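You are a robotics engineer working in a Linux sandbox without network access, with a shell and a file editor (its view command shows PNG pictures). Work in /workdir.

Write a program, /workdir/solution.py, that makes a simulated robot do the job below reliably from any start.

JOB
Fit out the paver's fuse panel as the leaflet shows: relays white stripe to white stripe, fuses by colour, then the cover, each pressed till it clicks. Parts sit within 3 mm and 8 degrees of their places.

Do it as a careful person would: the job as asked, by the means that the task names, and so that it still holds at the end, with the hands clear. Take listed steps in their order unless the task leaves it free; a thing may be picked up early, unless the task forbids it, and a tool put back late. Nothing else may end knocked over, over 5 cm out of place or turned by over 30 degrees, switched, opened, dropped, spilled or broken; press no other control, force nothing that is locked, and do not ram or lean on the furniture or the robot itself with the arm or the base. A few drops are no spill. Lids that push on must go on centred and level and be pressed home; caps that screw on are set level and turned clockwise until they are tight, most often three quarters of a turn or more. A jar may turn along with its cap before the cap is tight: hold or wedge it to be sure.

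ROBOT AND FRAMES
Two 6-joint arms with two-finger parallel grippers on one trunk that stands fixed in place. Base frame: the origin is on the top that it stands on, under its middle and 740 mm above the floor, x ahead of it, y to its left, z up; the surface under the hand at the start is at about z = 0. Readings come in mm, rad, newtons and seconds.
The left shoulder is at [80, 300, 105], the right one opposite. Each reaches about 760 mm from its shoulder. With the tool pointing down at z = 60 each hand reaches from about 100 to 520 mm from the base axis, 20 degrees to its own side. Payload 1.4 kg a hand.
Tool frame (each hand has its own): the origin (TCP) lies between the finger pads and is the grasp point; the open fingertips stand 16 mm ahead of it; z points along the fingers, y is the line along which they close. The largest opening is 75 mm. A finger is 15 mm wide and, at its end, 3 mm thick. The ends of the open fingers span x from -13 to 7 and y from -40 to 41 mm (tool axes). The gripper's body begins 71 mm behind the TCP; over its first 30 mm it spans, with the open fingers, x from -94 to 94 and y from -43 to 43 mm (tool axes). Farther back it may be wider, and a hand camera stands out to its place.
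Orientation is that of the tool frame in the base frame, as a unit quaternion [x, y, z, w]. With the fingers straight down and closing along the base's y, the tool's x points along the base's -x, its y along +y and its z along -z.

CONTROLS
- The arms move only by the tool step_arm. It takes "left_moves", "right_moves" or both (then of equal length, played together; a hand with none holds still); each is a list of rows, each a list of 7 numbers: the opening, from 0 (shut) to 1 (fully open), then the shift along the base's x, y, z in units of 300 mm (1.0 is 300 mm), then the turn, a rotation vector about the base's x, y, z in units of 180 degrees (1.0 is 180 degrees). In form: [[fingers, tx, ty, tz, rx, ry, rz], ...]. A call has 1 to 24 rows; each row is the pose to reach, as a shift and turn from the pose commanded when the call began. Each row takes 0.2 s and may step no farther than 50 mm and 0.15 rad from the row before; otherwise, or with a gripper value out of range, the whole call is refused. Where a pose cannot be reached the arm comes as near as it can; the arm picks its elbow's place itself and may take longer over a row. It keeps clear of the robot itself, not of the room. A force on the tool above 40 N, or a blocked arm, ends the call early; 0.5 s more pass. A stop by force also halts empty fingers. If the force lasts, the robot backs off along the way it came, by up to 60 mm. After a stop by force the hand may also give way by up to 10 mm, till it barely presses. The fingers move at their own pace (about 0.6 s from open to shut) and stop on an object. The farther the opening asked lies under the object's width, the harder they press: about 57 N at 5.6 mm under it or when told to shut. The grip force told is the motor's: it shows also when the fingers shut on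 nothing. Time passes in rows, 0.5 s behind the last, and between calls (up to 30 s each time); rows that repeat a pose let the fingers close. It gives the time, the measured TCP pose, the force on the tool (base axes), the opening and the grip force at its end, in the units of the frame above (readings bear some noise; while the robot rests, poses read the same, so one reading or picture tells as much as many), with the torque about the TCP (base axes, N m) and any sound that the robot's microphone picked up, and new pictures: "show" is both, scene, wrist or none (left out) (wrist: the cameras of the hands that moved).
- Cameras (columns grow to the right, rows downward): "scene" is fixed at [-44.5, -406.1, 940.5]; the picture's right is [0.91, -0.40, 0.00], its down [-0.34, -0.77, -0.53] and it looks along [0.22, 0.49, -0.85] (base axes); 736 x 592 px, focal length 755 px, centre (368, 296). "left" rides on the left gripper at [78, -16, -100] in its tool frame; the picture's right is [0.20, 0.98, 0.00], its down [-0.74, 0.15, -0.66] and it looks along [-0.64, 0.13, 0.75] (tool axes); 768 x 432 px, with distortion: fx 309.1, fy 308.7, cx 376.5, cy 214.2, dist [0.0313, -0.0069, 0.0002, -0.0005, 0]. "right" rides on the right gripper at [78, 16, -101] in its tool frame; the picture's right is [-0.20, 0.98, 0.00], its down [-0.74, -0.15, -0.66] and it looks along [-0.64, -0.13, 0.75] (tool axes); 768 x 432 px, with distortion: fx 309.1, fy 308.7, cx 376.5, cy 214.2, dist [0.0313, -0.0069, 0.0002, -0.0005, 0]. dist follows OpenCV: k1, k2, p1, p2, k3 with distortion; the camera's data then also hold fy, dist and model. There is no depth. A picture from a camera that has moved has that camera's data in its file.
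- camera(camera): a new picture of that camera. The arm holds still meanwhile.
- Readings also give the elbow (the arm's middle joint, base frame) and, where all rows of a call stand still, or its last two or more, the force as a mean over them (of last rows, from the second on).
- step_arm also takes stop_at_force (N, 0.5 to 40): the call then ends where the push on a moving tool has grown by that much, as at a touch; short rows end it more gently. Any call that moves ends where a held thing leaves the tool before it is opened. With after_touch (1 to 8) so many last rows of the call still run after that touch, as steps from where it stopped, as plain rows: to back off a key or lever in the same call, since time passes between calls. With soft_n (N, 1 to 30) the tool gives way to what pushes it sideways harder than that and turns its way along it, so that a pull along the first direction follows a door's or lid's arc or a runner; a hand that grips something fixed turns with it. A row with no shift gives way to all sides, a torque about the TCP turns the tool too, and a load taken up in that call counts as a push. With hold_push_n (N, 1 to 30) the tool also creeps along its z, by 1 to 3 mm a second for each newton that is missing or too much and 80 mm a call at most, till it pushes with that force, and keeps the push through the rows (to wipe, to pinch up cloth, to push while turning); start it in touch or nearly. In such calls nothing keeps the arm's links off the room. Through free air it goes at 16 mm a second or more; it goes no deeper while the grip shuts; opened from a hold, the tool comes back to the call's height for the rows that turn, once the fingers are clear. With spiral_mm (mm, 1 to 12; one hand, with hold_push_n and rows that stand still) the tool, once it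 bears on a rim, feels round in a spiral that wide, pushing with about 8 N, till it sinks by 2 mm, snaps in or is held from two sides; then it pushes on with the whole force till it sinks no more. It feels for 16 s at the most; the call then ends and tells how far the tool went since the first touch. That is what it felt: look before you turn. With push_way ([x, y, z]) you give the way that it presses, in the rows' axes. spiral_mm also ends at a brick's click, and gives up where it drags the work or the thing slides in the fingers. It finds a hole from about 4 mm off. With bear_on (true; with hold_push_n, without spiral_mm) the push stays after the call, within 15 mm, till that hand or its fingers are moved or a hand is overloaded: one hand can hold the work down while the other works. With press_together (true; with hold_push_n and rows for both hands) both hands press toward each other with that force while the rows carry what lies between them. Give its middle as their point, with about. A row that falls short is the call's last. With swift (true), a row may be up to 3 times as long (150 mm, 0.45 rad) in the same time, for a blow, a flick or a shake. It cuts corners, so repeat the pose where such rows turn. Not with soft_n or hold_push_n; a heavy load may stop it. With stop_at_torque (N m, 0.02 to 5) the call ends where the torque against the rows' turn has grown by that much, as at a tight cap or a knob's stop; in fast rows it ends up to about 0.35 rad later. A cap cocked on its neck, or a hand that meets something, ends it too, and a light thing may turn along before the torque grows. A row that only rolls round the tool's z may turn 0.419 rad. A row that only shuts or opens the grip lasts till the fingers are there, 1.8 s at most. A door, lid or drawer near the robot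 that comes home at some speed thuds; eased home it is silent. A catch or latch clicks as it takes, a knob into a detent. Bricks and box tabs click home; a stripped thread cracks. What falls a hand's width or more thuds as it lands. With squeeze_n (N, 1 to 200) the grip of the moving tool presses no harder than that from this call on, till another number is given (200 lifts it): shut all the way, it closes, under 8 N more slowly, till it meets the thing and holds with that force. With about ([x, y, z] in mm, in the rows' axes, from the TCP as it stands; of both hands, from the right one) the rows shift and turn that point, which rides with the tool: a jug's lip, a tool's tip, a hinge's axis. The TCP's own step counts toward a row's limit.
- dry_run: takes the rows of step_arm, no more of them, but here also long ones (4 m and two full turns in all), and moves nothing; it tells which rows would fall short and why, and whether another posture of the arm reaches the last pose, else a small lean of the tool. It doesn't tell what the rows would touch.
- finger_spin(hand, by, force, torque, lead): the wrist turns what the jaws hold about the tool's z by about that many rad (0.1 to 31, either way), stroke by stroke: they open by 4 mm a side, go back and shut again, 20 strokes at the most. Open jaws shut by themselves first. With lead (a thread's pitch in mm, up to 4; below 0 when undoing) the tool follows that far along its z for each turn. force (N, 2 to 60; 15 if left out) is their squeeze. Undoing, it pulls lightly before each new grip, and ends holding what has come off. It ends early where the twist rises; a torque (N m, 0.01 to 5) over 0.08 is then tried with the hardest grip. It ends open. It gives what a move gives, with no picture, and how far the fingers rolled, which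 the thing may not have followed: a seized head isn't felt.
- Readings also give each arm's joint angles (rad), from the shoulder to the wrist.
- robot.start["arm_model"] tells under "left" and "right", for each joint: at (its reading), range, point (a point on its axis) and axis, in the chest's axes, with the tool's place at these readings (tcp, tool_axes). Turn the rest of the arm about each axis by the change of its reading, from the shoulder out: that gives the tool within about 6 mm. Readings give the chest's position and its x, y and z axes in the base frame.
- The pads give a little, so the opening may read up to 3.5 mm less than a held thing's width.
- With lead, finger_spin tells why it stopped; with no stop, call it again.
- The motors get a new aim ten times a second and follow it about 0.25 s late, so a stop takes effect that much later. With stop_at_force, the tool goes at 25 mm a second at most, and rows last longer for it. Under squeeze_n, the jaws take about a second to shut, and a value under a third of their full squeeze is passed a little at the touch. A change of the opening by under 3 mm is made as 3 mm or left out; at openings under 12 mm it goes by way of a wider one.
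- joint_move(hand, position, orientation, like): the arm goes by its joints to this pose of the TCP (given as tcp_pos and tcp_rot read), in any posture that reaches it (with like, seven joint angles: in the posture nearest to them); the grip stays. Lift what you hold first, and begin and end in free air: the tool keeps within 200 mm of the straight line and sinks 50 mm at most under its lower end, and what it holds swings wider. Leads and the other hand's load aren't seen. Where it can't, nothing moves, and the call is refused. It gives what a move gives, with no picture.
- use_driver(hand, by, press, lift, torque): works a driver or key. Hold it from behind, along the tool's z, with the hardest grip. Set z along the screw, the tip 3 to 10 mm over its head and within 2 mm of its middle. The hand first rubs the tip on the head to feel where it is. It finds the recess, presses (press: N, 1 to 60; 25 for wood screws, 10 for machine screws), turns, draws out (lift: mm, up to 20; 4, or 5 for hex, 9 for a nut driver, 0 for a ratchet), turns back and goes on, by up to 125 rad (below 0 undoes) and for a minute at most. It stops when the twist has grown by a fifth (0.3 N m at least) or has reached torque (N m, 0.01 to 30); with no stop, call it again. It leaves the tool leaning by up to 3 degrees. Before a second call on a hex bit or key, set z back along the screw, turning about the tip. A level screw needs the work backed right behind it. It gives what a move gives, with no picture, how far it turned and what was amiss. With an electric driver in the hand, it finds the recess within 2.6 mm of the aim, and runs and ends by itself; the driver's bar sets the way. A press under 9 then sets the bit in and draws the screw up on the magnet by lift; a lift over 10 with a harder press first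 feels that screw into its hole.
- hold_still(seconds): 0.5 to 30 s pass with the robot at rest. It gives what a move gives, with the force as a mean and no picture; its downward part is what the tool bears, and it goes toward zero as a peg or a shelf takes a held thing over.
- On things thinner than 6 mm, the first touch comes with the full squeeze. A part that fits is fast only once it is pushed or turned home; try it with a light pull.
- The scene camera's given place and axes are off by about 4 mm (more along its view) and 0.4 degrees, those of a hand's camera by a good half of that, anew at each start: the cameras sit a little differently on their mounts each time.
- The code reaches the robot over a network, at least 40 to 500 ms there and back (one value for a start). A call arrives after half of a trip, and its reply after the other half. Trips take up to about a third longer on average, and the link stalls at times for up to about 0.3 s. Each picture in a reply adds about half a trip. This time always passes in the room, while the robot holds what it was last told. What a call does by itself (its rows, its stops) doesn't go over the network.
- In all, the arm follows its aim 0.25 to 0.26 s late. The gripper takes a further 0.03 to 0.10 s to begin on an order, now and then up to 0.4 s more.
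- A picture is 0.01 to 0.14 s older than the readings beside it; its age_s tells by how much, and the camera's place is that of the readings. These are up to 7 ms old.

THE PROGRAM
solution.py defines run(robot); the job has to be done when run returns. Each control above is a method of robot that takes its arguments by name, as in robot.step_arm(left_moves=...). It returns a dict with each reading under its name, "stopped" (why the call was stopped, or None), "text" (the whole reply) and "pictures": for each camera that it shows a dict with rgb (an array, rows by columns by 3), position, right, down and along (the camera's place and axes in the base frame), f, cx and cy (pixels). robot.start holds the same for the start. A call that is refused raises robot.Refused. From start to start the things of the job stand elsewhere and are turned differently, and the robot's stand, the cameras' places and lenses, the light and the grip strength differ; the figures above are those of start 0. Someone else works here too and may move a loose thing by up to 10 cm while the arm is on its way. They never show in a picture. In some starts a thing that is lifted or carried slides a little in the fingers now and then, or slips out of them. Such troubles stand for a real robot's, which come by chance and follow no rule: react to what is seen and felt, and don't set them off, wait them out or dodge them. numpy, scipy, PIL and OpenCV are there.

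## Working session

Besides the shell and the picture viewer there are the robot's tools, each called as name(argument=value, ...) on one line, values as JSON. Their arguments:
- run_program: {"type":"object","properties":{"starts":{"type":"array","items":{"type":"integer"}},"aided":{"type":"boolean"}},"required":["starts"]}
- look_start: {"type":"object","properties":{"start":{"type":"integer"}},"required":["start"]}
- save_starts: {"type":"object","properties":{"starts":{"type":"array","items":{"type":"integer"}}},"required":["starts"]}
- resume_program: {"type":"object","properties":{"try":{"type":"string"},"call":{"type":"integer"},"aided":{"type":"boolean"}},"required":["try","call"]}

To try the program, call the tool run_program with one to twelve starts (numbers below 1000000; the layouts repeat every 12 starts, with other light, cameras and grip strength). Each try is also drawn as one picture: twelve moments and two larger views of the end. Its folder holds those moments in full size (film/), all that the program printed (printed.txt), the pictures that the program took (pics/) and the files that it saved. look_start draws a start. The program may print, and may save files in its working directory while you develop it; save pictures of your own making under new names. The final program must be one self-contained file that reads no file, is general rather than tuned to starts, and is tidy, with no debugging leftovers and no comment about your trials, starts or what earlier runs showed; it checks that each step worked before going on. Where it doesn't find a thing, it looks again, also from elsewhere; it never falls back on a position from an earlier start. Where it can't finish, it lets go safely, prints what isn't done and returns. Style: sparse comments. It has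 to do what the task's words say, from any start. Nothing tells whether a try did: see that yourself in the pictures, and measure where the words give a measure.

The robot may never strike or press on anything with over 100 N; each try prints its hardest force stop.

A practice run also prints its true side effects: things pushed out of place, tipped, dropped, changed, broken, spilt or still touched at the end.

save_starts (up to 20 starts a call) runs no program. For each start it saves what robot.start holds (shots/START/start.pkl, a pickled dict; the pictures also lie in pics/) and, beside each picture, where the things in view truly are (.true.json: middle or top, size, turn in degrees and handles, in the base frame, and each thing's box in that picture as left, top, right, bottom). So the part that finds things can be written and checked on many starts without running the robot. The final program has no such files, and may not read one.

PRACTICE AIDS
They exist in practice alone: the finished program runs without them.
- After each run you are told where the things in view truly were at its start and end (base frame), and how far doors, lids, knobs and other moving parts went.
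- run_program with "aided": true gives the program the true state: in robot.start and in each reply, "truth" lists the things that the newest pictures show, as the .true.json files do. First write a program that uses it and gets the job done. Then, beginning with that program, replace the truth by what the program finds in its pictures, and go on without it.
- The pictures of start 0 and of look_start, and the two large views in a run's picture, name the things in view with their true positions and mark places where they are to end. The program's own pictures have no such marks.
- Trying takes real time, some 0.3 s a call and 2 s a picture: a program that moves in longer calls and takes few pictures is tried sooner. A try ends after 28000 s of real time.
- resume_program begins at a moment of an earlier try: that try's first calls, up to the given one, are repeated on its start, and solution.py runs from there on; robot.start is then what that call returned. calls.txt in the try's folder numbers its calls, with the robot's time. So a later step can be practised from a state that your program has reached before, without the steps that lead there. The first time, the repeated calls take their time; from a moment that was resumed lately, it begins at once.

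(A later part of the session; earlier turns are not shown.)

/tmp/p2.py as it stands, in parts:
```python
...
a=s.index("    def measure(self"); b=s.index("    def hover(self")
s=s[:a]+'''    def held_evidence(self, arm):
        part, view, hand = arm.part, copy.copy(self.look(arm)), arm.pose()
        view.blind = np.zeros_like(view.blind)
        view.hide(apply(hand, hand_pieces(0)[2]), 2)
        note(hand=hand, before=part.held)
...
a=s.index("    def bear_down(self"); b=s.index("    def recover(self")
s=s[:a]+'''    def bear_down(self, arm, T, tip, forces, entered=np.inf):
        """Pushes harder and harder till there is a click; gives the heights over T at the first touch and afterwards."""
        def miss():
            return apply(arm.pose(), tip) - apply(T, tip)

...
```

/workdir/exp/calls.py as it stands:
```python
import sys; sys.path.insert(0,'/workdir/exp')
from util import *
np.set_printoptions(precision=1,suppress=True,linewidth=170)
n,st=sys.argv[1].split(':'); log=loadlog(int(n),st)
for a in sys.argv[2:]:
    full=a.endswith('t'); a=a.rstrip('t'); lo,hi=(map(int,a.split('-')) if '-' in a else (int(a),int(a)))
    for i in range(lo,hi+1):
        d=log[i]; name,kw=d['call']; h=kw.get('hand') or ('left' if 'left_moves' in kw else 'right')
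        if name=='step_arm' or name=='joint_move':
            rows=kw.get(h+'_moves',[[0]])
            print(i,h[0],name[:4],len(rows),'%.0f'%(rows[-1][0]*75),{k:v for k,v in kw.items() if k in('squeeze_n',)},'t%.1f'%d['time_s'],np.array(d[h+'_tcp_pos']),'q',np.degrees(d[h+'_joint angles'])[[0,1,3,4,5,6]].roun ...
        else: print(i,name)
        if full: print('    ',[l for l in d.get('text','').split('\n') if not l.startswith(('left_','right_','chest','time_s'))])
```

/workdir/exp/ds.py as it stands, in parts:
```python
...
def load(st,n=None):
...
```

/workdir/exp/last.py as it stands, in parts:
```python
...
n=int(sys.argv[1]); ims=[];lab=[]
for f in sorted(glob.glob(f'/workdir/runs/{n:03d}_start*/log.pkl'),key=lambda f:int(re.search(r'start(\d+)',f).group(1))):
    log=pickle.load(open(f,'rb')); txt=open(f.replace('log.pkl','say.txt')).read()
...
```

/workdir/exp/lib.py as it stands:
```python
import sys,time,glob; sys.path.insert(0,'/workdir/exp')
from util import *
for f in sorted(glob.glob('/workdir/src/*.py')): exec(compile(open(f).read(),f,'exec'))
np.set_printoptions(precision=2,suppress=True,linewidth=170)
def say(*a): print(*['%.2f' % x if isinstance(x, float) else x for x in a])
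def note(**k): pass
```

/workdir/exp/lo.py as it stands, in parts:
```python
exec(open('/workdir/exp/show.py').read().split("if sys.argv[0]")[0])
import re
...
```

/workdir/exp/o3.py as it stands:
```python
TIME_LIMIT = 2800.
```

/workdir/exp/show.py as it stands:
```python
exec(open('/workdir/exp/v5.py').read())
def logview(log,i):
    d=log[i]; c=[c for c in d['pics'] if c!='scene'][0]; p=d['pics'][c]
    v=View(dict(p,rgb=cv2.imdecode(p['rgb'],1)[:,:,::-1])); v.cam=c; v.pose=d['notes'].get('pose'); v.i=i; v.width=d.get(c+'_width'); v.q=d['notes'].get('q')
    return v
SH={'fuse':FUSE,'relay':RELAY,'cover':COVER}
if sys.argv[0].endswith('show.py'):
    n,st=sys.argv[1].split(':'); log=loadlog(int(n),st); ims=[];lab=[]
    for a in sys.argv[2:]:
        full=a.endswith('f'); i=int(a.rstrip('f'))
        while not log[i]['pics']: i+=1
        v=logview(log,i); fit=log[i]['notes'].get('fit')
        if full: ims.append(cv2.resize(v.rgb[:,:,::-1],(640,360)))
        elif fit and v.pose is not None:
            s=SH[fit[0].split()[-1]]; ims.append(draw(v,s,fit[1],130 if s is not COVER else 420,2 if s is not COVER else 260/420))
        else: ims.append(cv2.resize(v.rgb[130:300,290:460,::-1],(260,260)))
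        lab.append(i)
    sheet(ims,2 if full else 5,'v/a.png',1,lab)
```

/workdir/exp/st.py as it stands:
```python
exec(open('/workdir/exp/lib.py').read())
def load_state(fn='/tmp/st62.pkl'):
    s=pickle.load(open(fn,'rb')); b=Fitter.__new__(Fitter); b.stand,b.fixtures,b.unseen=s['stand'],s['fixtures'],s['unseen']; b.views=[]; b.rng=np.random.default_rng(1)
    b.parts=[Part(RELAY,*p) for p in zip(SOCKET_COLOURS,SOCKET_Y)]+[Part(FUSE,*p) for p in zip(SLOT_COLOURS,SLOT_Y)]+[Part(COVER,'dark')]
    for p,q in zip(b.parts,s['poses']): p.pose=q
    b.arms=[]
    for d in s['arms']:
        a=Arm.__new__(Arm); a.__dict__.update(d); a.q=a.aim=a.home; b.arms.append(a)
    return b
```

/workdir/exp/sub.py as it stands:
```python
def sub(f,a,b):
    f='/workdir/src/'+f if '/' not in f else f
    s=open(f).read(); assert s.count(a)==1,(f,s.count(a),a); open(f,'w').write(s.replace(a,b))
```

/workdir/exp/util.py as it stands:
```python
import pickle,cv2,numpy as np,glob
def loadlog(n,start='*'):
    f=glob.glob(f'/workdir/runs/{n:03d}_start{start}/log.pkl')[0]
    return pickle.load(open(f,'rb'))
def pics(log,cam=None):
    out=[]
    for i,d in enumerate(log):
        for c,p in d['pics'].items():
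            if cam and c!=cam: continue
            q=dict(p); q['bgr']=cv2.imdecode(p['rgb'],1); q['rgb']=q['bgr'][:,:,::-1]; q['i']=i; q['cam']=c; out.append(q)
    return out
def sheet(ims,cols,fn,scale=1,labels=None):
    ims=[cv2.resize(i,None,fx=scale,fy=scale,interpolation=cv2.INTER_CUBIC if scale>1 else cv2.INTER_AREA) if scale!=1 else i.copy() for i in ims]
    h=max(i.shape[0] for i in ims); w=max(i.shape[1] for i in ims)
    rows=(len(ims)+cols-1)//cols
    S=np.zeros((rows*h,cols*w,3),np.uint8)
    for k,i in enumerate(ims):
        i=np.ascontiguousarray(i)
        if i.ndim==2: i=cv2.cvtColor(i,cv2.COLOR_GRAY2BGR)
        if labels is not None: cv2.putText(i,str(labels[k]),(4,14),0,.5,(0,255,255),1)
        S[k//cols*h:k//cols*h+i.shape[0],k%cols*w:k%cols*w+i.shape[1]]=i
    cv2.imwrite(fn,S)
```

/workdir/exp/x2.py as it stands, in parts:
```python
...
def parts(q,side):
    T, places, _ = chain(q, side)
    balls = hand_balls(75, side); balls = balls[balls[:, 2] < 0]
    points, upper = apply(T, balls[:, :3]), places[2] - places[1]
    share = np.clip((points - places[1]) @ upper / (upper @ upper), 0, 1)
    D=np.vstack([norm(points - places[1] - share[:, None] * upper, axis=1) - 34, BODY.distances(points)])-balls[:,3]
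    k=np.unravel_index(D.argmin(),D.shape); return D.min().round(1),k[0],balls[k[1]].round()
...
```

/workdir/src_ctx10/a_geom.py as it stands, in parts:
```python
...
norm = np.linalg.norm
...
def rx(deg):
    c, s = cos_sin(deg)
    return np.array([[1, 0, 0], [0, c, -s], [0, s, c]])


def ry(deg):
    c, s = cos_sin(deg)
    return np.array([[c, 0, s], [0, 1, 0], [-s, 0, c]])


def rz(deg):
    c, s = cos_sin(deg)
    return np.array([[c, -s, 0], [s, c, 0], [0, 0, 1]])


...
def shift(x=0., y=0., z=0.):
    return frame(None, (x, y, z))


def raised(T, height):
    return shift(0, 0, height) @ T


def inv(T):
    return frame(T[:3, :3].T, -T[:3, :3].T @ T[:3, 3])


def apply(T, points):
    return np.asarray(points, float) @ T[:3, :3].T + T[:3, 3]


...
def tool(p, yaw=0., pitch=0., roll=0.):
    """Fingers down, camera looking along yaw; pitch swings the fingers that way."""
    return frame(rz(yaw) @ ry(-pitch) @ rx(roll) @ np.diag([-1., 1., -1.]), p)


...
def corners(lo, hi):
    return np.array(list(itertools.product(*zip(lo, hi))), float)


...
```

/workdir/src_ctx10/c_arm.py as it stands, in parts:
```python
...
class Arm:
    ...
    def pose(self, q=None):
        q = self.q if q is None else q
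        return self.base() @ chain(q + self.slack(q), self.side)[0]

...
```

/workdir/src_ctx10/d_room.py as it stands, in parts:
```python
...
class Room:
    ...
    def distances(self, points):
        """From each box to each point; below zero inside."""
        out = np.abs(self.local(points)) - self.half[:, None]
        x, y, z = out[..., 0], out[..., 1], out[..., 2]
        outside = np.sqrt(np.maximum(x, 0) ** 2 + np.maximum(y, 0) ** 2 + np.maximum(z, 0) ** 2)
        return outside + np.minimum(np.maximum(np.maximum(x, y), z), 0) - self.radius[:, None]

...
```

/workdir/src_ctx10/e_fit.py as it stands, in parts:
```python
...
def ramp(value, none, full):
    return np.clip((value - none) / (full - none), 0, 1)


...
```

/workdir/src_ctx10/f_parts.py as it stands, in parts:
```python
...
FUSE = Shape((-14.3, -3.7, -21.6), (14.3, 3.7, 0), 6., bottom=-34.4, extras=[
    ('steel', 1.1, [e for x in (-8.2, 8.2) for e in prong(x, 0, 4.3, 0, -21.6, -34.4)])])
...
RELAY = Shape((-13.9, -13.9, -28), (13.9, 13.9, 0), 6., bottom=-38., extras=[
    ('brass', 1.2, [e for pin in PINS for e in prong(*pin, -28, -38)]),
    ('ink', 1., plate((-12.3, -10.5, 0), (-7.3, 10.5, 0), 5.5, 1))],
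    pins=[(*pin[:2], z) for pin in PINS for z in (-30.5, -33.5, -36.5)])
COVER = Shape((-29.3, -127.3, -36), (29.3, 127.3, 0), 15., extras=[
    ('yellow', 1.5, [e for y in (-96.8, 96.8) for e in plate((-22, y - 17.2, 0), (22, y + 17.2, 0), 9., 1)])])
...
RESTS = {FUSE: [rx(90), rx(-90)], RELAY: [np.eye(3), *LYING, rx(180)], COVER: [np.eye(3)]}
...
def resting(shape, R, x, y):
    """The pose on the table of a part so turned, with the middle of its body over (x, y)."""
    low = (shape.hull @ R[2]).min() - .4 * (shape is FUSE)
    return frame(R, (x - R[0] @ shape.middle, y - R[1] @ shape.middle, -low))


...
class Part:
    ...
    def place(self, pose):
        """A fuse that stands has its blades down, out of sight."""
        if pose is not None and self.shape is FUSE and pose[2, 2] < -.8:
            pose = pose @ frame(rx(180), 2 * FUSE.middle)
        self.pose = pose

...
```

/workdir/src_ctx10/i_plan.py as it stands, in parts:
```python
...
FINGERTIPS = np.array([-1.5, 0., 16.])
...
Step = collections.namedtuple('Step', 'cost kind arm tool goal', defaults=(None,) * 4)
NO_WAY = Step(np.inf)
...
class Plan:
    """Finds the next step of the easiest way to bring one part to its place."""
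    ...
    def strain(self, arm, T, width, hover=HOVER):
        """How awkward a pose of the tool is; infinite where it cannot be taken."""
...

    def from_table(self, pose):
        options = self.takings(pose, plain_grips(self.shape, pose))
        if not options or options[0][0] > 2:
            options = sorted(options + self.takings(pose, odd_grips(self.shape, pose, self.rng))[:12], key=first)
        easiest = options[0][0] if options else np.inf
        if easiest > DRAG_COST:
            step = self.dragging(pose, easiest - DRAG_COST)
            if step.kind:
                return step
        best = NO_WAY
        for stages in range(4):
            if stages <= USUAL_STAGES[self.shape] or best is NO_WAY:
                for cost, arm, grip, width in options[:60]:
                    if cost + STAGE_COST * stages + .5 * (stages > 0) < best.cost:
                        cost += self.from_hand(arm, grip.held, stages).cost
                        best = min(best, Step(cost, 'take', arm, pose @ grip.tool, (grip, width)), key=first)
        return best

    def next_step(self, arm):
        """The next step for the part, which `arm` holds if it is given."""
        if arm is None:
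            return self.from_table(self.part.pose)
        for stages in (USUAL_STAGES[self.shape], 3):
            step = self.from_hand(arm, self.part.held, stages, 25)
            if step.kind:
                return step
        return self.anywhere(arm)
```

```bash
cd /workdir; grep -E "inserted False|pressed|STOPPED|REFUSED|^[a-zA-Z]" runs/025_*/say.txt | grep -v "fitted out" | cut -c1-150; echo; grep -n -E "orange" runs/025_start129/say.txt | grep -v "  try" | cut -c1-170 | head -100
```

```text
runs/025_start120/say.txt:[245] inserted False 8.61 [-0.72 -0.99  9.13 -0.02  0.16  0.07]
runs/025_start120/say.txt:[264] inserted False 8.72 [-0.62 -0.52  9.26 -0.1  -0.04 -0.08]
runs/025_start120/say.txt:[274] inserted False 9.82 [-0.58  1.8  10.02 -0.03 -0.1  -0.34]
runs/025_start121/say.txt:  [211] STOPPED stopped in row 6 (left hand): the held thing left the tool; the commanded pose is now the measured one
runs/025_start121/say.txt:brown relay: the left arm stopped: stopped in row 6 (left hand): the held thing left the tool; the commanded pose is now the
runs/025_start122/say.txt:[194] inserted False 8.32 [0.53 2.05 1.72 0.24 0.01 0.2 ]
runs/025_start122/say.txt:[207] pressed True [-1.48  0.66  0.13  0.    0.01  0.01]
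runs/025_start127/say.txt:brown relay: something is in the way
runs/025_start128/say.txt:[167] inserted False 8.44 [-0.44 -1.02  8.9  -0.13 -0.41  0.07]
runs/025_start128/say.txt:[186] inserted False 9.01 [ 0.5   0.21  9.18 -0.15 -0.39  0.22]
runs/025_start128/say.txt:grey relay: the fingers missed it
runs/025_start128/say.txt:[368] inserted False 8.58 [ 0.21 -0.56  9.12 -0.11 -0.22 -0.24]
runs/025_start128/say.txt:[382] inserted False 8.52 [ 1.25  0.52  9.02 -0.37 -0.23  0.35]
runs/025_start129/say.txt:orange fuse: it has slipped
runs/025_start129/say.txt:orange fuse: there is no way to bring it to its place
runs/025_start129/say.txt:orange fuse: there is no way to bring it to its place
runs/025_start129/say.txt:green fuse: the fingers missed it
runs/025_start129/say.txt:orange fuse: there is no way to bring it to its place
runs/025_start129/say.txt:orange fuse: there is no way to bring it to its place
runs/025_start129/say.txt:orange fuse: there is no way to bring it to its place
runs/025_start129/say.txt:orange fuse: there is no way to bring it to its place
runs/025_start129/say.txt:orange fuse: there is no way to bring it to its place
runs/025_start129/say.txt:orange fuse: there is no way to bring it to its place
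runs/025_start129/say.txt:orange fuse: there is no way to bring it to its place
runs/025_start129/say.txt:orange fuse: there is no way to bring it to its place
runs/025_start129/say.txt:orange fuse: there is no way to bring it to its place
runs/025_start129/say.txt:Not fitted: orange fuse, cover

24:[80]   fit orange fuse [ -76.32 -112.86    8.07] [-0.63  0.75 -0.2 ] 4 0.71 0.80
241:[372] == orange fuse take right 5.61 [ -78. -110.   22.] tilt 34 t=461
244:[382] recheck orange fuse 0.90 [0.84 0.92 1.  ] 
249:orange fuse: it has slipped
253:[401] == orange fuse take left 0.51 [-117.   68.   17.] tilt 0 t=685
256:[411] recheck orange fuse 9.14 [0.11 0.22 1.  ] 
260:[415]   fit orange fuse [-111.95   70.42   14.46] [-0.96 -0.26  0.  ] 2 0.86 0.60
261:orange fuse: there is no way to bring it to its place
265:[419]   fit orange fuse [-112.02   70.12   14.09] [-0.96 -0.3   0.  ] 2 0.78 0.71
266:orange fuse: there is no way to bring it to its place
500:[777]   fit orange fuse [-109.98   77.24   13.42] [-0.98 -0.18  0.03] 2 0.72 0.92
501:orange fuse: there is no way to bring it to its place
503:[783]   fit orange fuse [-109.72   77.43   13.57] [-0.98 -0.21 -0.02] 2 0.68 0.80
504:orange fuse: there is no way to bring it to its place
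506:[787]   fit orange fuse [-109.46   77.49   13.24] [-0.98 -0.18  0.02] 2 0.80 0.95
507:orange fuse: there is no way to bring it to its place
510:[791]   fit orange fuse [-109.39   76.83   13.89] [-0.98 -0.21  0.01] 2 0.84 0.90
511:orange fuse: there is no way to bring it to its place
514:[797]   fit orange fuse [-109.68   77.14   13.82] [-0.98 -0.17  0.04] 2 0.70 0.87
515:orange fuse: there is no way to bring it to its place
518:[803]   fit orange fuse [-109.35   76.68   13.52] [-0.98 -0.18  0.02] 2 0.70 0.96
519:orange fuse: there is no way to bring it to its place
531:[819]   fit orange fuse [-109.56   77.32   13.16] [-0.98 -0.19  0.  ] 2 0.75 0.95
532:orange fuse: there is no way to bring it to its place
534:[825]   fit orange fuse [-109.21   77.49   13.21] [-0.98 -0.2   0.02] 2 0.83 0.88
535:orange fuse: there is no way to bring it to its place
538:[829]   fit orange fuse [-110.09   76.96   12.86] [-0.98 -0.17  0.02] 2 0.70 0.94
539:orange fuse: there is no way to bring it to its place
540:Not fitted: orange fuse, cover
```

```bash
cd /workdir && sed -n 238,268p runs/025_start129/say.txt | cut -c1-170; python exp/show.py 25:129 382 392 394 400 411 413 415 777 797 829
```

```text
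[368]   push 19 [-1.75 -0.99  0.64 -0.04  0.2  -0.02] None
[369]   push 23 [-3.03  0.03 -4.57  0.27  0.4  -0.12] snap
[370] inserted True 6.49 [ 0.15 -0.07 -0.57 -0.07 -0.19  0.05]
[372] == orange fuse take right 5.61 [ -78. -110.   22.] tilt 34 t=461
[381]   reset [ 0.53  1.17  0.83 -1.44  1.04  0.95]
[382]   way round 280.37 [280. 280. 202.]
[382] recheck orange fuse 0.90 [0.84 0.92 1.  ] 
[383]   down 26 [-0.21 -0.22  0.97  0.07  0.25  0.12]
[384]   down 13 [-0.45 -0.89  0.89 -0.01  0.22  0.14]
[388]   down 0 [ 0.91 -0.29  0.27 -0.36 -0.65  0.03]
[389] gripped 29.80 28.60
orange fuse: it has slipped
[395]   reset [ 0.66  1.35 -1.13 -1.56 -0.68 -0.9 ]
[397]   down 16 [-0.29 -0.96  2.67  0.03 -0.06 -0.06]
[398]   down 4 [-0.25 -1.36  2.37  0.08 -0.07 -0.11]
[401] == orange fuse take left 0.51 [-117.   68.   17.] tilt 0 t=685
[410]   reset [ 0.59 -1.12  0.55 -1.21 -0.72 -0.96]
[411]   way round 2.77 [  3.   3. -17.]
[411] recheck orange fuse 9.14 [0.11 0.22 1.  ] 
[413] sight left reach 0.74 [ 0.26  0.03 -0.64 -0.07 -0.22 -0.11]
[415] sight left reach 0.84 [ 0.01 -0.21 -0.37  0.06  0.03 -0.  ]
[415]   try orange fuse [-108.   76.    4.] 2.68
[415]   fit orange fuse [-111.95   70.42   14.46] [-0.96 -0.26  0.  ] 2 0.86 0.60
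orange fuse: there is no way to bring it to its place
[417] sight left reach 0.65 [ 0.58  0.44 -0.53 -0.07 -0.17 -0.11]
[419] sight left reach 0.63 [-0.14  0.24 -0.35  0.08 -0.08  0.04]
[419]   try orange fuse [-108.   68.    4.] 3.20
[419]   fit orange fuse [-112.02   70.12   14.09] [-0.96 -0.3   0.  ] 2 0.78 0.71
orange fuse: there is no way to bring it to its place
[419] == yellow fuse take right 0.49 [-199.    2.   17.] tilt 0 t=740
[428]   reset [ 0.4   1.07  0.85 -1.36 -0.6  -1.06]
```

View /workdir/v/a.png

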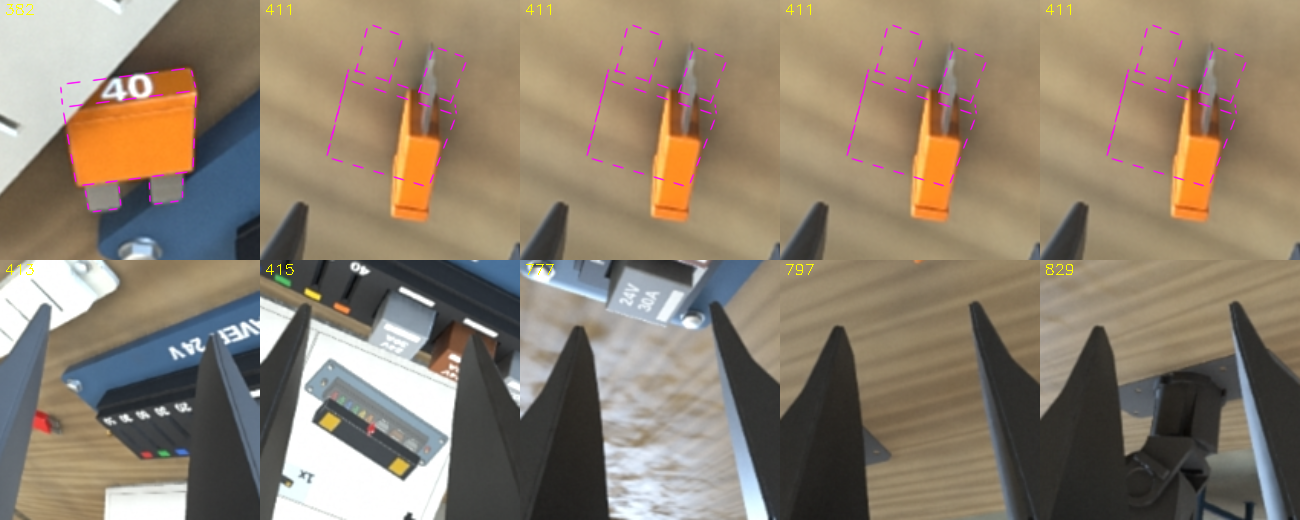

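```bash
cd /workdir && python exp/calls.py 25:129 386-400 | cut -c1-220; python exp/show.py 25:129 382f 390f 411f 415f
```

```text
386 r step 2 34 {} t703.3 [ 247.4 -109.7   28.2] q [ 56.  13. 114.  66. 121. 100.] F [-1.6 -2.1 10.3] w 33.9 0.1  
387 r step 2 34 {} t704.5 [ 248.8 -107.1   22.5] q [ 56.  14. 114.  65. 121. 101.] F [-1.  -0.9 10.9] w 33.8 0.0  
388 r step 2 34 {} t705.7 [ 248.6 -109.7   23.1] q [ 56.  14. 114.  66. 121. 101.] F [-2.2  2.6  3.8] w 34.1 0.1  
389 r step 6 0 {'squeeze_n': 200} t707.9 [ 248.8 -109.6   23.2] q [ 56.  14. 114.  66. 121. 101.] F [-0.6  2.1  3.7] w 29.8 51.4  
390 r step 8 0 {} t710.4 [ 248.5 -107.6   66.1] q [ 55.  11. 108.  75. 120. 101.] F [-0.2  0.4 -4.3] w 7.2 50.8  
391 r step 4 0 {'squeeze_n': 200} t712.2 [ 248.6 -107.4   66.3] q [ 55.  11. 108.  75. 120. 101.] F [-0.7  1.  -4.6] w 7.2 51.0  
392 r step 6 0 {} t714.2 [ 249.6 -107.5  109.7] q [ 55.   9. 100.  85. 120. 101.] F [ 0.6  1.5 -4.3] w 7.0 51.4  
393 dry_run
394 r step 13 0 {} t718.1 [216.1  72.1  71.5] q [ 70.  21.  92.  52. 109.  54.] F [-2.1 -9.2 -1.3] w 7.0 51.0  
395 r join 1 0 {} t719.1 [216.1  72.4  71.6] q [ 70.  21.  92.  52. 109.  54.] F [-1.  -7.9 -0.8] w 7.0 50.6  
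396 r step 1 0 {} t720.1 [216.1  72.6  71.7] q [ 70.  21.  92.  52. 109.  54.] F [-2.5 -7.6 -1.1] w 7.0 50.9  
397 r step 5 0 {} t722.0 [216.4  72.6  42.6] q [ 70.  23.  96.  46. 109.  54.] F [1.4 0.1 5.1] w 7.0 51.2  
398 r step 3 0 {} t723.4 [216.2  72.3  30. ] q [ 70.  23.  98.  43. 109.  54.] F [ 0.3 -0.7  3. ] w 7.0 50.8  
399 r step 5 0 {} t725.4 [216.   72.9  24. ] q [ 70.  23.  99.  42. 109.  54.] F [-0.1 -3.   2.9] w 7.0 51.4  
400 r step 4 23 {'squeeze_n': 200} t727.2 [216.1  72.9  22.5] q [ 70.  24.  99.  42. 109.  54.] F [1.1 1.4 3.3] w 23.0 0.0  
```

View /workdir/v/a.png

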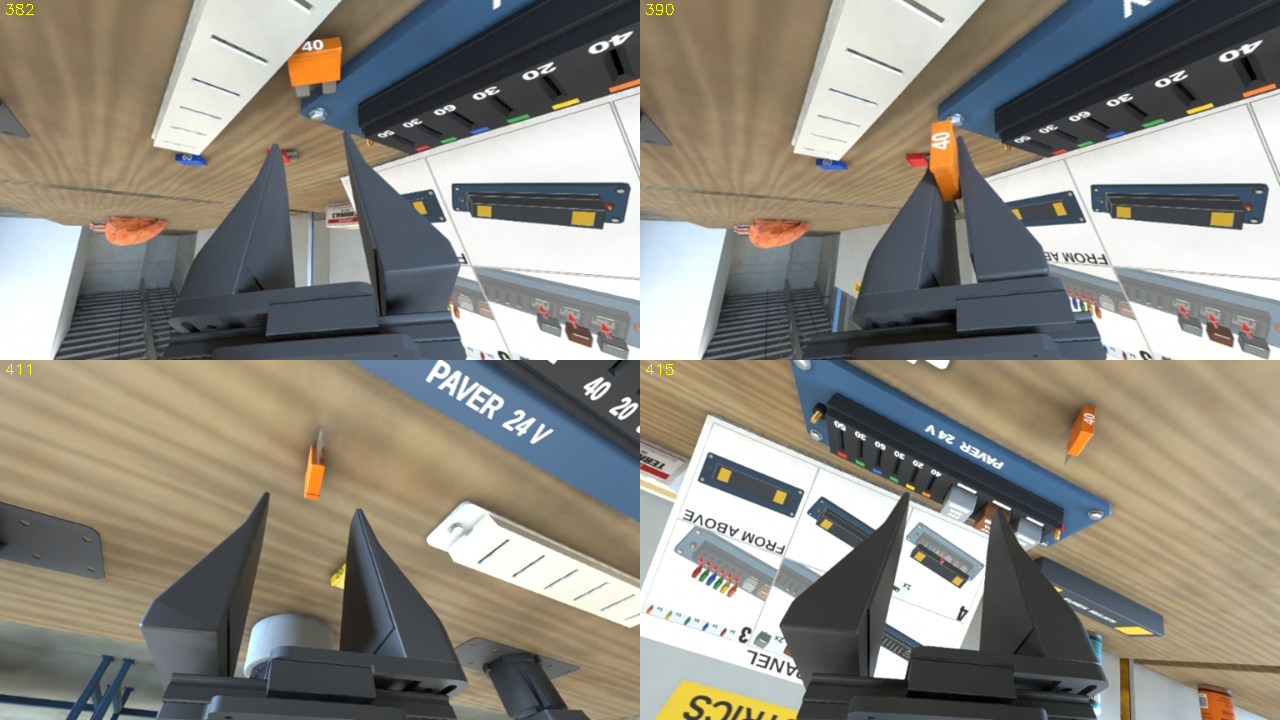

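```bash
cd /workdir && grep -cE "left the tool" runs/0{19,20,21,24,25}_*/say.txt | grep -v ":0"; grep -hE "^[a-z ]+: " runs/0{20,21,24,25}_*/say.txt | sed 's/^[a-z]* \(fuse\|relay\)/\1/' | cut -c1-60 | sort | uniq -c | sort -rn
cat > exp/rests.py <<'EOF'
exec(open('/workdir/exp/st.py').read().split("if sys.argv[0]")[0])
rng=np.random.default_rng(int(sys.argv[1]))
for st in sys.argv[2:]:
    b=load_state('/tmp/st%s.pkl'%st)
    for p in b.parts[:2]: p.pose=p.seats[0]; p.fitted=True
    for part,rests in ((b.parts[2],RESTS[RELAY]),(b.parts[3],[rx(90),ry(90),rx(180)])):
        out=[]
        for R in rests:
            spots=Plan(b,part).spots; spots=spots[norm(spots,axis=1)<260]
            s=spots[rng.integers(len(spots))]
            part.place(resting(part.shape,rz(rng.uniform(0,360))@R,*s[:2])); t=time.time()
            step=Plan(b,part).next_step(None); out.append('%s %.1f (%.0fs)'%(step.kind,step.cost,time.time()-t))
        print(st,part.name,out,flush=True)
EOF
export OMP_NUM_THREADS=1 OPENBLAS_NUM_THREADS=1; (python exp/rests.py 0 60 63 & python exp/rests.py 1 65 69; wait)
```

```text
runs/021_start68/say.txt:2
runs/025_start121/say.txt:2
     20 fuse: there is no way to bring it to its place
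     12 relay: something is in the way
      7 relay: the left arm would come too near the robot
      7 fuse: there is no clear way
      7 fuse: something is in the way
      6 fuse: the left arm would come too near the robot
      4 fuse: the right arm would come too near the robot
      2 relay: the fingers missed it
      2 relay: it will not go in
      2 fuse: the fingers missed it
      1 relay: there is no clear way
      1 relay: the left arm stopped: stopped in row 6 (left hand): t
      1 relay: the left arm stopped: out of reach
      1 relay: it is nowhere to be seen
      1 relay: it has slipped
      1 fuse: the left arm stopped: stopped in row 3 (left hand): th
      1 fuse: the left arm stopped: out of reach
      1 fuse: it will not go in
      1 fuse: it has slipped
      1 cover: it will not go in
65 grey relay ['take 0.5 (0s)', 'take 4.4 (1s)', 'take 2.7 (0s)', 'take 2.7 (0s)', 'take 4.5 (1s)', 'take 5.8 (2s)']
60 grey relay ['take 0.5 (0s)', 'take 3.5 (1s)', 'take 4.8 (2s)', 'take 4.0 (1s)', 'take 3.2 (0s)', 'take 6.5 (2s)']
65 orange fuse ['take 3.5 (1s)', 'None inf (4s)', 'take 0.1 (0s)']
60 orange fuse ['take 2.3 (1s)', 'None inf (4s)', 'take 0.7 (1s)']
69 grey relay ['take 0.9 (0s)', 'take 3.0 (0s)', 'take 3.2 (0s)', 'take 3.2 (0s)', 'take 3.3 (1s)', 'take 6.5 (2s)']
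63 grey relay ['take 0.8 (0s)', 'take 3.0 (0s)', 'take 4.1 (1s)', 'take 3.0 (0s)', 'take 3.0 (0s)', 'take 7.1 (2s)']
69 orange fuse ['take 0.6 (0s)', 'None inf (3s)', 'take 0.4 (0s)']
63 orange fuse ['take 0.4 (1s)', 'None inf (3s)', 'take 0.1 (0s)']
```

```bash
cd /workdir && cat > /tmp/e3.py <<'EOF'
exec(open('/workdir/exp/sub.py').read())
sub('src/i_plan.py','''    def from_table(self, pose):
''','''    def shoving(self, pose):
        """Shut fingertips beside a part that is of no use as it lies, to push it over or into the open."""
        hull, middle, best = apply(pose, self.shape.hull), apply(pose, self.shape.middle), NO_WAY
        height = max(apply(pose, corners(self.shape.lo, self.shape.hi))[:, 2].max() - 3, 8)
        for arm in self.arms * 600:
            course, yaw, pitch = self.rng.uniform((0, 0, -25), (360, 360, 25))
            way = rz(course)[:, 0]
            back = ((middle - hull) @ way).max() + 22
            T = tool((*(middle - back * way)[:2], height), yaw, pitch) @ shift(*-FINGERTIPS)
            cost = (3 * ramp(self.clutter.distances(hull + 28 * way).min(), 15, -5) + abs(pitch) / 50
                    + 6 * (1 - abs(way @ pose[:3, 1])) * (self.shape is FUSE))
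            way = way * (back + 12)
            if cost < best.cost:
                cost += max(self.strain(arm, shift(*share * way) @ raised(T, -5), 0) for share in (0, .3, .6, 1))
                best = min(best, Step(cost, 'drag', arm, T, (inv(pose) @ T, way)), key=first)
        return best

    def from_table(self, pose):
''')
sub('src/i_plan.py','''            return self.from_table(self.part.pose)
''','''            pose, low = self.part.pose, self.part.middle()[2] < 20
            step = NO_WAY if self.shape is FUSE and low and abs(pose[2, 1]) < .5 else self.from_table(pose)
            planted = pose[2, 2] > .9 and not low
            return step if step.kind or planted else self.shoving(pose)
''')
EOF
python /tmp/e3.py; export OMP_NUM_THREADS=1 OPENBLAS_NUM_THREADS=1; sed -i 's/((b.parts\[2\],RESTS\[RELAY\]),(b.parts\[3\],\[rx(90),ry(90),rx(180)\]))/((b.parts[3],[ry(90),ry(-90),rx(180),ry(90),ry(90),ry(90)]),)/' exp/rests.py; (python exp/rests.py 0 60 63 & python exp/rests.py 1 65 69; wait); python build.py dev exp/o3.py 25:129:415; grep -n "^415\|^41[3-6]" runs/025_start129/calls.txt
```

```text
65 orange fuse ['drag 0.1 (0s)', 'drag 0.0 (0s)', 'drag 0.0 (0s)', 'drag 0.0 (0s)', 'drag 0.0 (0s)', 'drag 0.0 (0s)']
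69 orange fuse ['drag 0.0 (0s)', 'drag 0.1 (0s)', 'drag 0.0 (0s)', 'drag 0.1 (0s)', 'drag 0.1 (0s)', 'drag 0.0 (0s)']
60 orange fuse ['drag 0.0 (0s)', 'drag 0.0 (0s)', 'drag 1.3 (2s)', 'drag 0.5 (1s)', 'drag 0.1 (0s)', 'drag 0.1 (0s)']
63 orange fuse ['drag 0.0 (0s)', 'drag 0.2 (0s)', 'drag 0.1 (0s)', 'drag 0.0 (0s)', 'drag 0.0 (0s)', 'drag 0.1 (0s)']
2214 lines
413:413 759.0 s step_arm
414:414 759.9 s dry_run
415:415 764.7 s step_arm
416:416 770.3 s dry_run
```

```bash
cd /workdir && cat > /tmp/e4.py <<'EOF'
exec(open('/workdir/exp/sub.py').read())
sub('src/i_plan.py','''            planted = pose[2, 2] > .9 and not low
            return step if step.kind or planted else self.shoving(pose)
''','''            planted = pose[2, 2] > .9 and not low
            return step if step.kind or planted or self.shape is COVER else self.shoving(pose)
''')
EOF
python /tmp/e4.py; cat > exp/o5.py <<'EOF'
TIME_LIMIT = 1050.
EOF
python build.py dev exp/o5.py 25:129:415
```

```text
2214 lines
```

resume_program(try="runs/025_start129", call=415, aided=false)

```text
start 129: the program ran to its end; ended at 1098 s after 161 calls; force stops 0; side effects: none; picture: runs/026_start129/film.png
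truly, at the start (base frame, mm): orange fuse middle [258.0, -118.0, 10.0], turned 94.0 degrees; yellow fuse middle [130.0, -11.0, 4.0], turned -96.0 degrees; green fuse middle [68.0, -72.0, 4.0], turned -78.0 degrees; blue fuse middle [244.0, -361.0, 4.0], turned -54.0 degrees; green fuse middle [83.0, -107.0, 4.0], turned 48.0 degrees; red fuse middle [325.0, -270.0, 4.0], turned 43.0 degrees; grey relay middle [267.0, 222.0, 14.0], turned -76.0 degrees; brown relay middle [223.0, 53.0, 14.0], turned 148.0 degrees; grey relay middle [222.0, 156.0, 14.0], turned 133.0 degrees; fuse panel cover middle [455.0, 311.0, 18.0], turned 87.0 degrees; fuse panel leaflet middle [526.0, -85.0, 133.0], turned -87.0 degrees; terminals box middle [665.0, -480.0, 30.0], turned -95.0 degrees; contact cleaner can middle [665.0, 500.0, 99.0], turned -70.0 degrees
truly, at the end (base frame, mm): orange fuse middle [330.0, -15.0, 41.0], turned 90.0 degrees; yellow fuse middle [329.0, -34.0, 40.0], turned -90.0 degrees; green fuse middle [68.0, -72.0, 4.0], turned -78.0 degrees; blue fuse middle [244.0, -361.0, 4.0], turned -54.0 degrees; green fuse middle [283.0, 231.0, 4.0], turned 44.0 degrees; red fuse middle [325.0, -270.0, 4.0], turned 43.0 degrees; grey relay middle [330.0, 19.0, 35.0], turned -90.0 degrees; brown relay middle [330.0, 59.0, 35.0], turned -90.0 degrees; grey relay middle [330.0, 99.0, 35.0], turned -90.0 degrees; fuse panel cover middle [455.0, 311.0, 18.0], turned 87.0 degrees
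Not fitted: green fuse, blue fuse, green fuse, red fuse, cover

calls 577 pics 88 cpu 63
```

```bash
cd /workdir && grep -vE "way round|  try|sight|reset|push" runs/026_start129/say.txt | cut -c1-170 | head -90; grep -n -B12 -A25 "green fuse: the fingers missed" runs/025_start129/say.txt | grep -vE "way round|  try|sight|reset|push" | cut -c1-170
```

```text
orange fuse: it has slipped
[415]   fit orange fuse [-111.95   70.42   14.46] [-0.96 -0.26  0.  ] 2 0.86 0.60
[415] == orange fuse drag left 0.03 [-118.   96.   42.] tilt 0 t=764
[419] recheck orange fuse 1.37 [0.81 0.93 1.  ] 
[421]   down 20 [ 0.52 -0.12 -0.62 -0.02 -0.17 -0.08]
[422]   down 6 [-0.59  0.39  0.07  0.16  0.3   0.07]
[424]   dragged [  8.86 -38.57  -4.39  -0.    -0.     0.  ] [  8.13 -38.33   0.  ] [-4.0, 5.6, -2.3]
[431]   fit orange fuse [-107.25   53.93    4.1 ] [-0.95 -0.31  0.  ] 2 0.83 0.91
[431] == orange fuse take left 0.51 [-114.   52.   17.] tilt 0 t=827
[435] recheck orange fuse 0.42 [0.99 1.   1.  ] 
[436]   down 26 [-0.56  0.65  0.43 -0.11  0.   -0.06]
[437]   down 13 [-0.72 -0.2  -0.04 -0.13  0.08 -0.12]
[438]   down 0 [-0.53  0.5  -0.02  0.16  0.19 -0.05]
[439] gripped 28.10 28.60
[440] measure orange fuse 1.42 lean 88 [-3.4  0.3 12.8] 0.92 
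[440] == orange fuse pivot left 0.50 [47. 25. 55.] tilt 46 t=843
[446] track orange fuse 0.23 lean 89 [-3.4  0.4 13. ] 0.66 
[447]   down 12 [-0.66  0.47  1.2  -0.33  0.16  0.08]
[448]   down 0 [-0.52  0.26  1.67 -0.12 -0.19  0.09]
[450]   pivoted [-0.99 -2.48  3.3  -1.09 -2.48  0.5 ] 5.60
[452] measure orange fuse 2.18 lean 9 [-3.2  0.1 12.8] 0.88 
[452] == orange fuse insert left 0.16 [  0. -10.  70.] tilt 9 t=871
[456] track orange fuse 0.27 lean 9 [-3.   0.1 12.8] 0.67 
[458]   down 30.40 [ 0.32 -0.63 -2.71  0.12  0.05  0.11]
[460]   down 17.40 [-0.34  0.34 -2.86  0.4   0.18 -0.19]
[461] track orange fuse 0.19 lean 9 [-2.9  0.2 12.8] 0.61 
[465]   down 14.90 [-0.08  0.28 -0.51  0.18 -0.04  0.07]
[470] inserted True 6.40 [-0.18  0.82 -0.81  0.19  0.04  0.42]
[472] == yellow fuse take right 0.54 [-199.    2.   17.] tilt 0 t=740
[482] recheck yellow fuse 0.68 [1. 1. 1.] 
[484]   down 26 [ 1.06 -0.71 -0.27 -0.12 -0.35  0.08]
[485]   down 13 [-0.15 -0.24  1.48  0.14  0.07 -0.12]
[487]   down 0 [-0.24 -0.32  0.95  0.04 -0.01 -0.17]
[488] gripped 28.10 28.60
[489] measure yellow fuse 0.96 lean 88 [-3.8  0.2 13.6] 1.00 
[489] == yellow fuse pivot right 0.50 [ 46. -50.  55.] tilt 46 t=934
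[493] track yellow fuse 0.14 lean 88 [-3.8  0.1 13.5] 0.75 
[495]   down 12 [ 0.03  0.57 -0.28  0.14  0.33  0.06]
[496]   down 0 [-0.86 -1.11 -0.42 -0.23  0.19  0.07]
[498]   pivoted [-1.69  3.12  3.34  1.17 -2.32 -0.1 ] 3.90
[500] measure yellow fuse 1.02 lean 13 [-4.7  0.2 12. ] 0.97 
[500] == yellow fuse insert right 0.06 [  0. -41.  69.] tilt 13 t=959
[504] track yellow fuse 0.27 lean 12 [-4.5  0.2 12. ] 0.93 
[507]   down 30.40 [ 0.46  0.89  0.97  0.16 -0.03 -0.01]
[509]   down 17.40 [-0.58 -0.85 -1.28 -0.07 -0.01  0.02]
[510] track yellow fuse 0.32 lean 12 [-4.3  0.3 12.2] 0.78 
[514]   down 14.90 [-0.19  0.6  -0.63  0.05 -0.04  0.32]
[523] inserted True 8.14 [-1.25  0.17 -1.67 -0.1   0.2   0.23]
[525] == green fuse take left 2.19 [-254. -114.   18.] tilt 15 t=911
[535] recheck green fuse 0.43 [1.03 1.   1.  ] 
[537]   down 26 [ 0.22  0.    0.43  0.07 -0.09  0.01]
[539]   down 13 [ 0.6   0.46  1.53 -0.   -0.03  0.08]
[541]   down 0 [ 0.37  0.1   1.35 -0.05 -0.02  0.01]
[542] gripped 28.10 28.60
[543] measure green fuse 1.49 lean 107 [-2.   0.  17.5] 0.85 
[543] == green fuse pivot left 1.14 [47. 25. 53.] tilt 55 t=1031
[549] track green fuse 0.84 lean 107 [-2.7  0.2 17.1] 0.71 
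[551]   down 12 [ 0.42 -0.94  0.84 -0.31 -0.15 -0.16]
[553]   down 0 [ 1.12 -0.69  1.   -0.36 -0.29  0.1 ]
[555]   pivoted [-4.44 -3.    2.76 -0.97 -1.63  0.21] 4.80
[557] measure green fuse 1.36 lean 12 [-5.4  0.2 14.1] 0.93 
[564]   down 16 [-1.08  0.85 -1.09  0.14  0.1   0.16]
[565]   down 4 [-1.22  0.82 -0.6   0.24  0.09 -0.04]
[570]   look over grey relay 0.30 1.00
[570]   look over brown relay 0.48 0.57
[570]   look over grey relay 0.40 1.00
[572]   look over orange fuse 0.91 0.71
[572]   look over yellow fuse 0.63 1.00
Not fitted: green fuse, blue fuse, green fuse, red fuse, cover
304-[477] inserted True 8.95 [-0.75 -0.71 -1.48 -0.33  0.27  0.09]
305-[479] == green fuse take left 2.19 [-254. -114.   18.] tilt 15 t=792
308-[489] recheck green fuse 0.77 [1.07 1.   1.  ] 
309-[493]   down 26 [ 0.31 -1.07  0.63 -0.3   0.04  0.33]
310-[497]   down 13 [-0.18  0.07 -1.29  0.1   0.05 -0.27]
311-[501]   down 0 [ 0.14 -0.03  0.5  -0.1  -0.03 -0.04]
312-[502] gripped 0.00 28.60
313:green fuse: the fingers missed it
314-[504] == green fuse take left 2.94 [-253. -112.   18.] tilt 30 t=926
317-[508] recheck green fuse 6.57 [0.05 0.   1.  ] 
319-[512]   fit green fuse [-262.93  -65.63    4.1 ] [-0.21  0.98  0.  ] 2 1.03 1.00
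321-[512]   fit green fuse [-221.59 -164.8     4.1 ] [-0.67 -0.74  0.  ] 2 0.90 1.00
322-[512] == green fuse take left 2.50 [-223. -166.   18.] tilt 30 t=943
325-[516] recheck green fuse 0.33 [0.99 0.97 1.  ] 
326-[520]   down 26 [-0.29  0.51 -2.24  0.37  0.06 -0.08]
327-[524]   down 13 [ 0.22  0.47  0.02 -0.11 -0.17  0.23]
328-[528]   down 0 [-0.01 -0.2   1.26 -0.22  0.06  0.2 ]
329-[529] gripped 28.10 28.60
332-[531] measure green fuse 1.13 lean 121 [ 0.5 -0.1 17.9] 0.76 
333-[531] == green fuse pivot left 1.58 [53. 50. 47.] tilt 55 t=966
335-[537] track green fuse 0.74 lean 119 [ 0.5 -0.1 17.7] 0.67 
336-[538]   down 12 [-0.78  0.75 -0.19  0.29  0.14 -0.14]
337-[539]   down 0 [-0.59  1.   -1.09  0.31  0.19 -0.06]
338-[541]   pivoted [-2.18 -3.17  1.21 -0.55 -2.08  0.43] 4.40
```

```bash
cd /workdir && for d in runs/025_*; do echo $d $(grep "look over" $d/say.txt | awk '{print $(NF-1)"/"$NF}'); done; cat > exp/lov.py <<'EOF'
exec(open('/workdir/exp/show.py').read().split("if sys.argv[0]")[0])
import re
n=int(sys.argv[1]); ims=[];lab=[]
for f in sorted(glob.glob(f'/workdir/runs/{n:03d}_start*/log.pkl')):
    log=pickle.load(open(f,'rb')); txt=open(f.replace('log.pkl','say.txt')).read()
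    for i in sorted({int(i) for i in re.findall(r'\[(\d+)\]   look over',txt)})[-1:]:
        v=logview(log,i); ims.append(cv2.resize(v.rgb[:260,:,::-1],(512,173))); lab.append('%s %d'%(f[14:26],v.i))
sheet(ims,3,'v/a.png',1,lab)
EOF
python exp/lov.py 25
```

```text
runs/025_start120 0.63/1.00 0.60/0.63 0.38/1.00 0.45/0.71 0.51/1.00 0.49/0.77 0.61/0.72 0.55/0.96 0.68/0.77
runs/025_start121 0.57/1.00 0.43/0.71 0.38/1.00 0.55/0.70 0.36/1.00 0.36/0.74 0.39/0.70 0.41/0.77 0.44/0.72
runs/025_start122 0.67/1.00 0.55/0.66 0.60/1.00 0.58/0.71 0.65/1.00 0.23/0.73 0.56/0.46 0.50/0.76 0.75/0.71
runs/025_start123 0.41/1.00 0.86/0.68 0.55/1.00 0.63/0.71 0.30/1.00 0.54/0.84 0.18/0.08 0.53/0.72 0.23/0.64 0.42/0.72 0.40/0.56 0.51/0.71
runs/025_start125 0.87/1.00 0.79/0.67 0.75/1.00 0.70/0.71 0.58/0.77 0.67/0.83 0.83/0.72 0.46/0.73 0.56/0.73
runs/025_start127 0.48/1.00 0.86/0.48 0.59/1.00 0.57/0.71 0.44/1.00 0.36/0.81 0.35/0.68 0.47/0.71 0.37/0.73 0.36/0.72 0.38/0.70 0.40/0.71
runs/025_start128 0.82/1.00 0.58/0.54 0.64/1.00 0.74/0.71 0.51/1.00 0.47/0.72 0.38/0.58 0.40/0.72 0.39/0.71
runs/025_start129 0.37/1.00 0.86/0.62 0.85/1.00 0.28/0.27 0.38/0.71 0.34/0.57 0.57/0.88 0.52/0.71
runs/025_start130 0.38/1.00 0.55/0.54 0.38/1.00 0.33/0.62 0.34/0.99 0.35/0.66 0.31/0.63 0.46/0.76 0.60/0.74
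runs/025_start131 0.53/1.00 0.45/0.70 0.75/1.00 0.50/0.72 0.26/0.91 0.26/0.71 0.50/0.71 0.29/0.74 0.46/0.71
```

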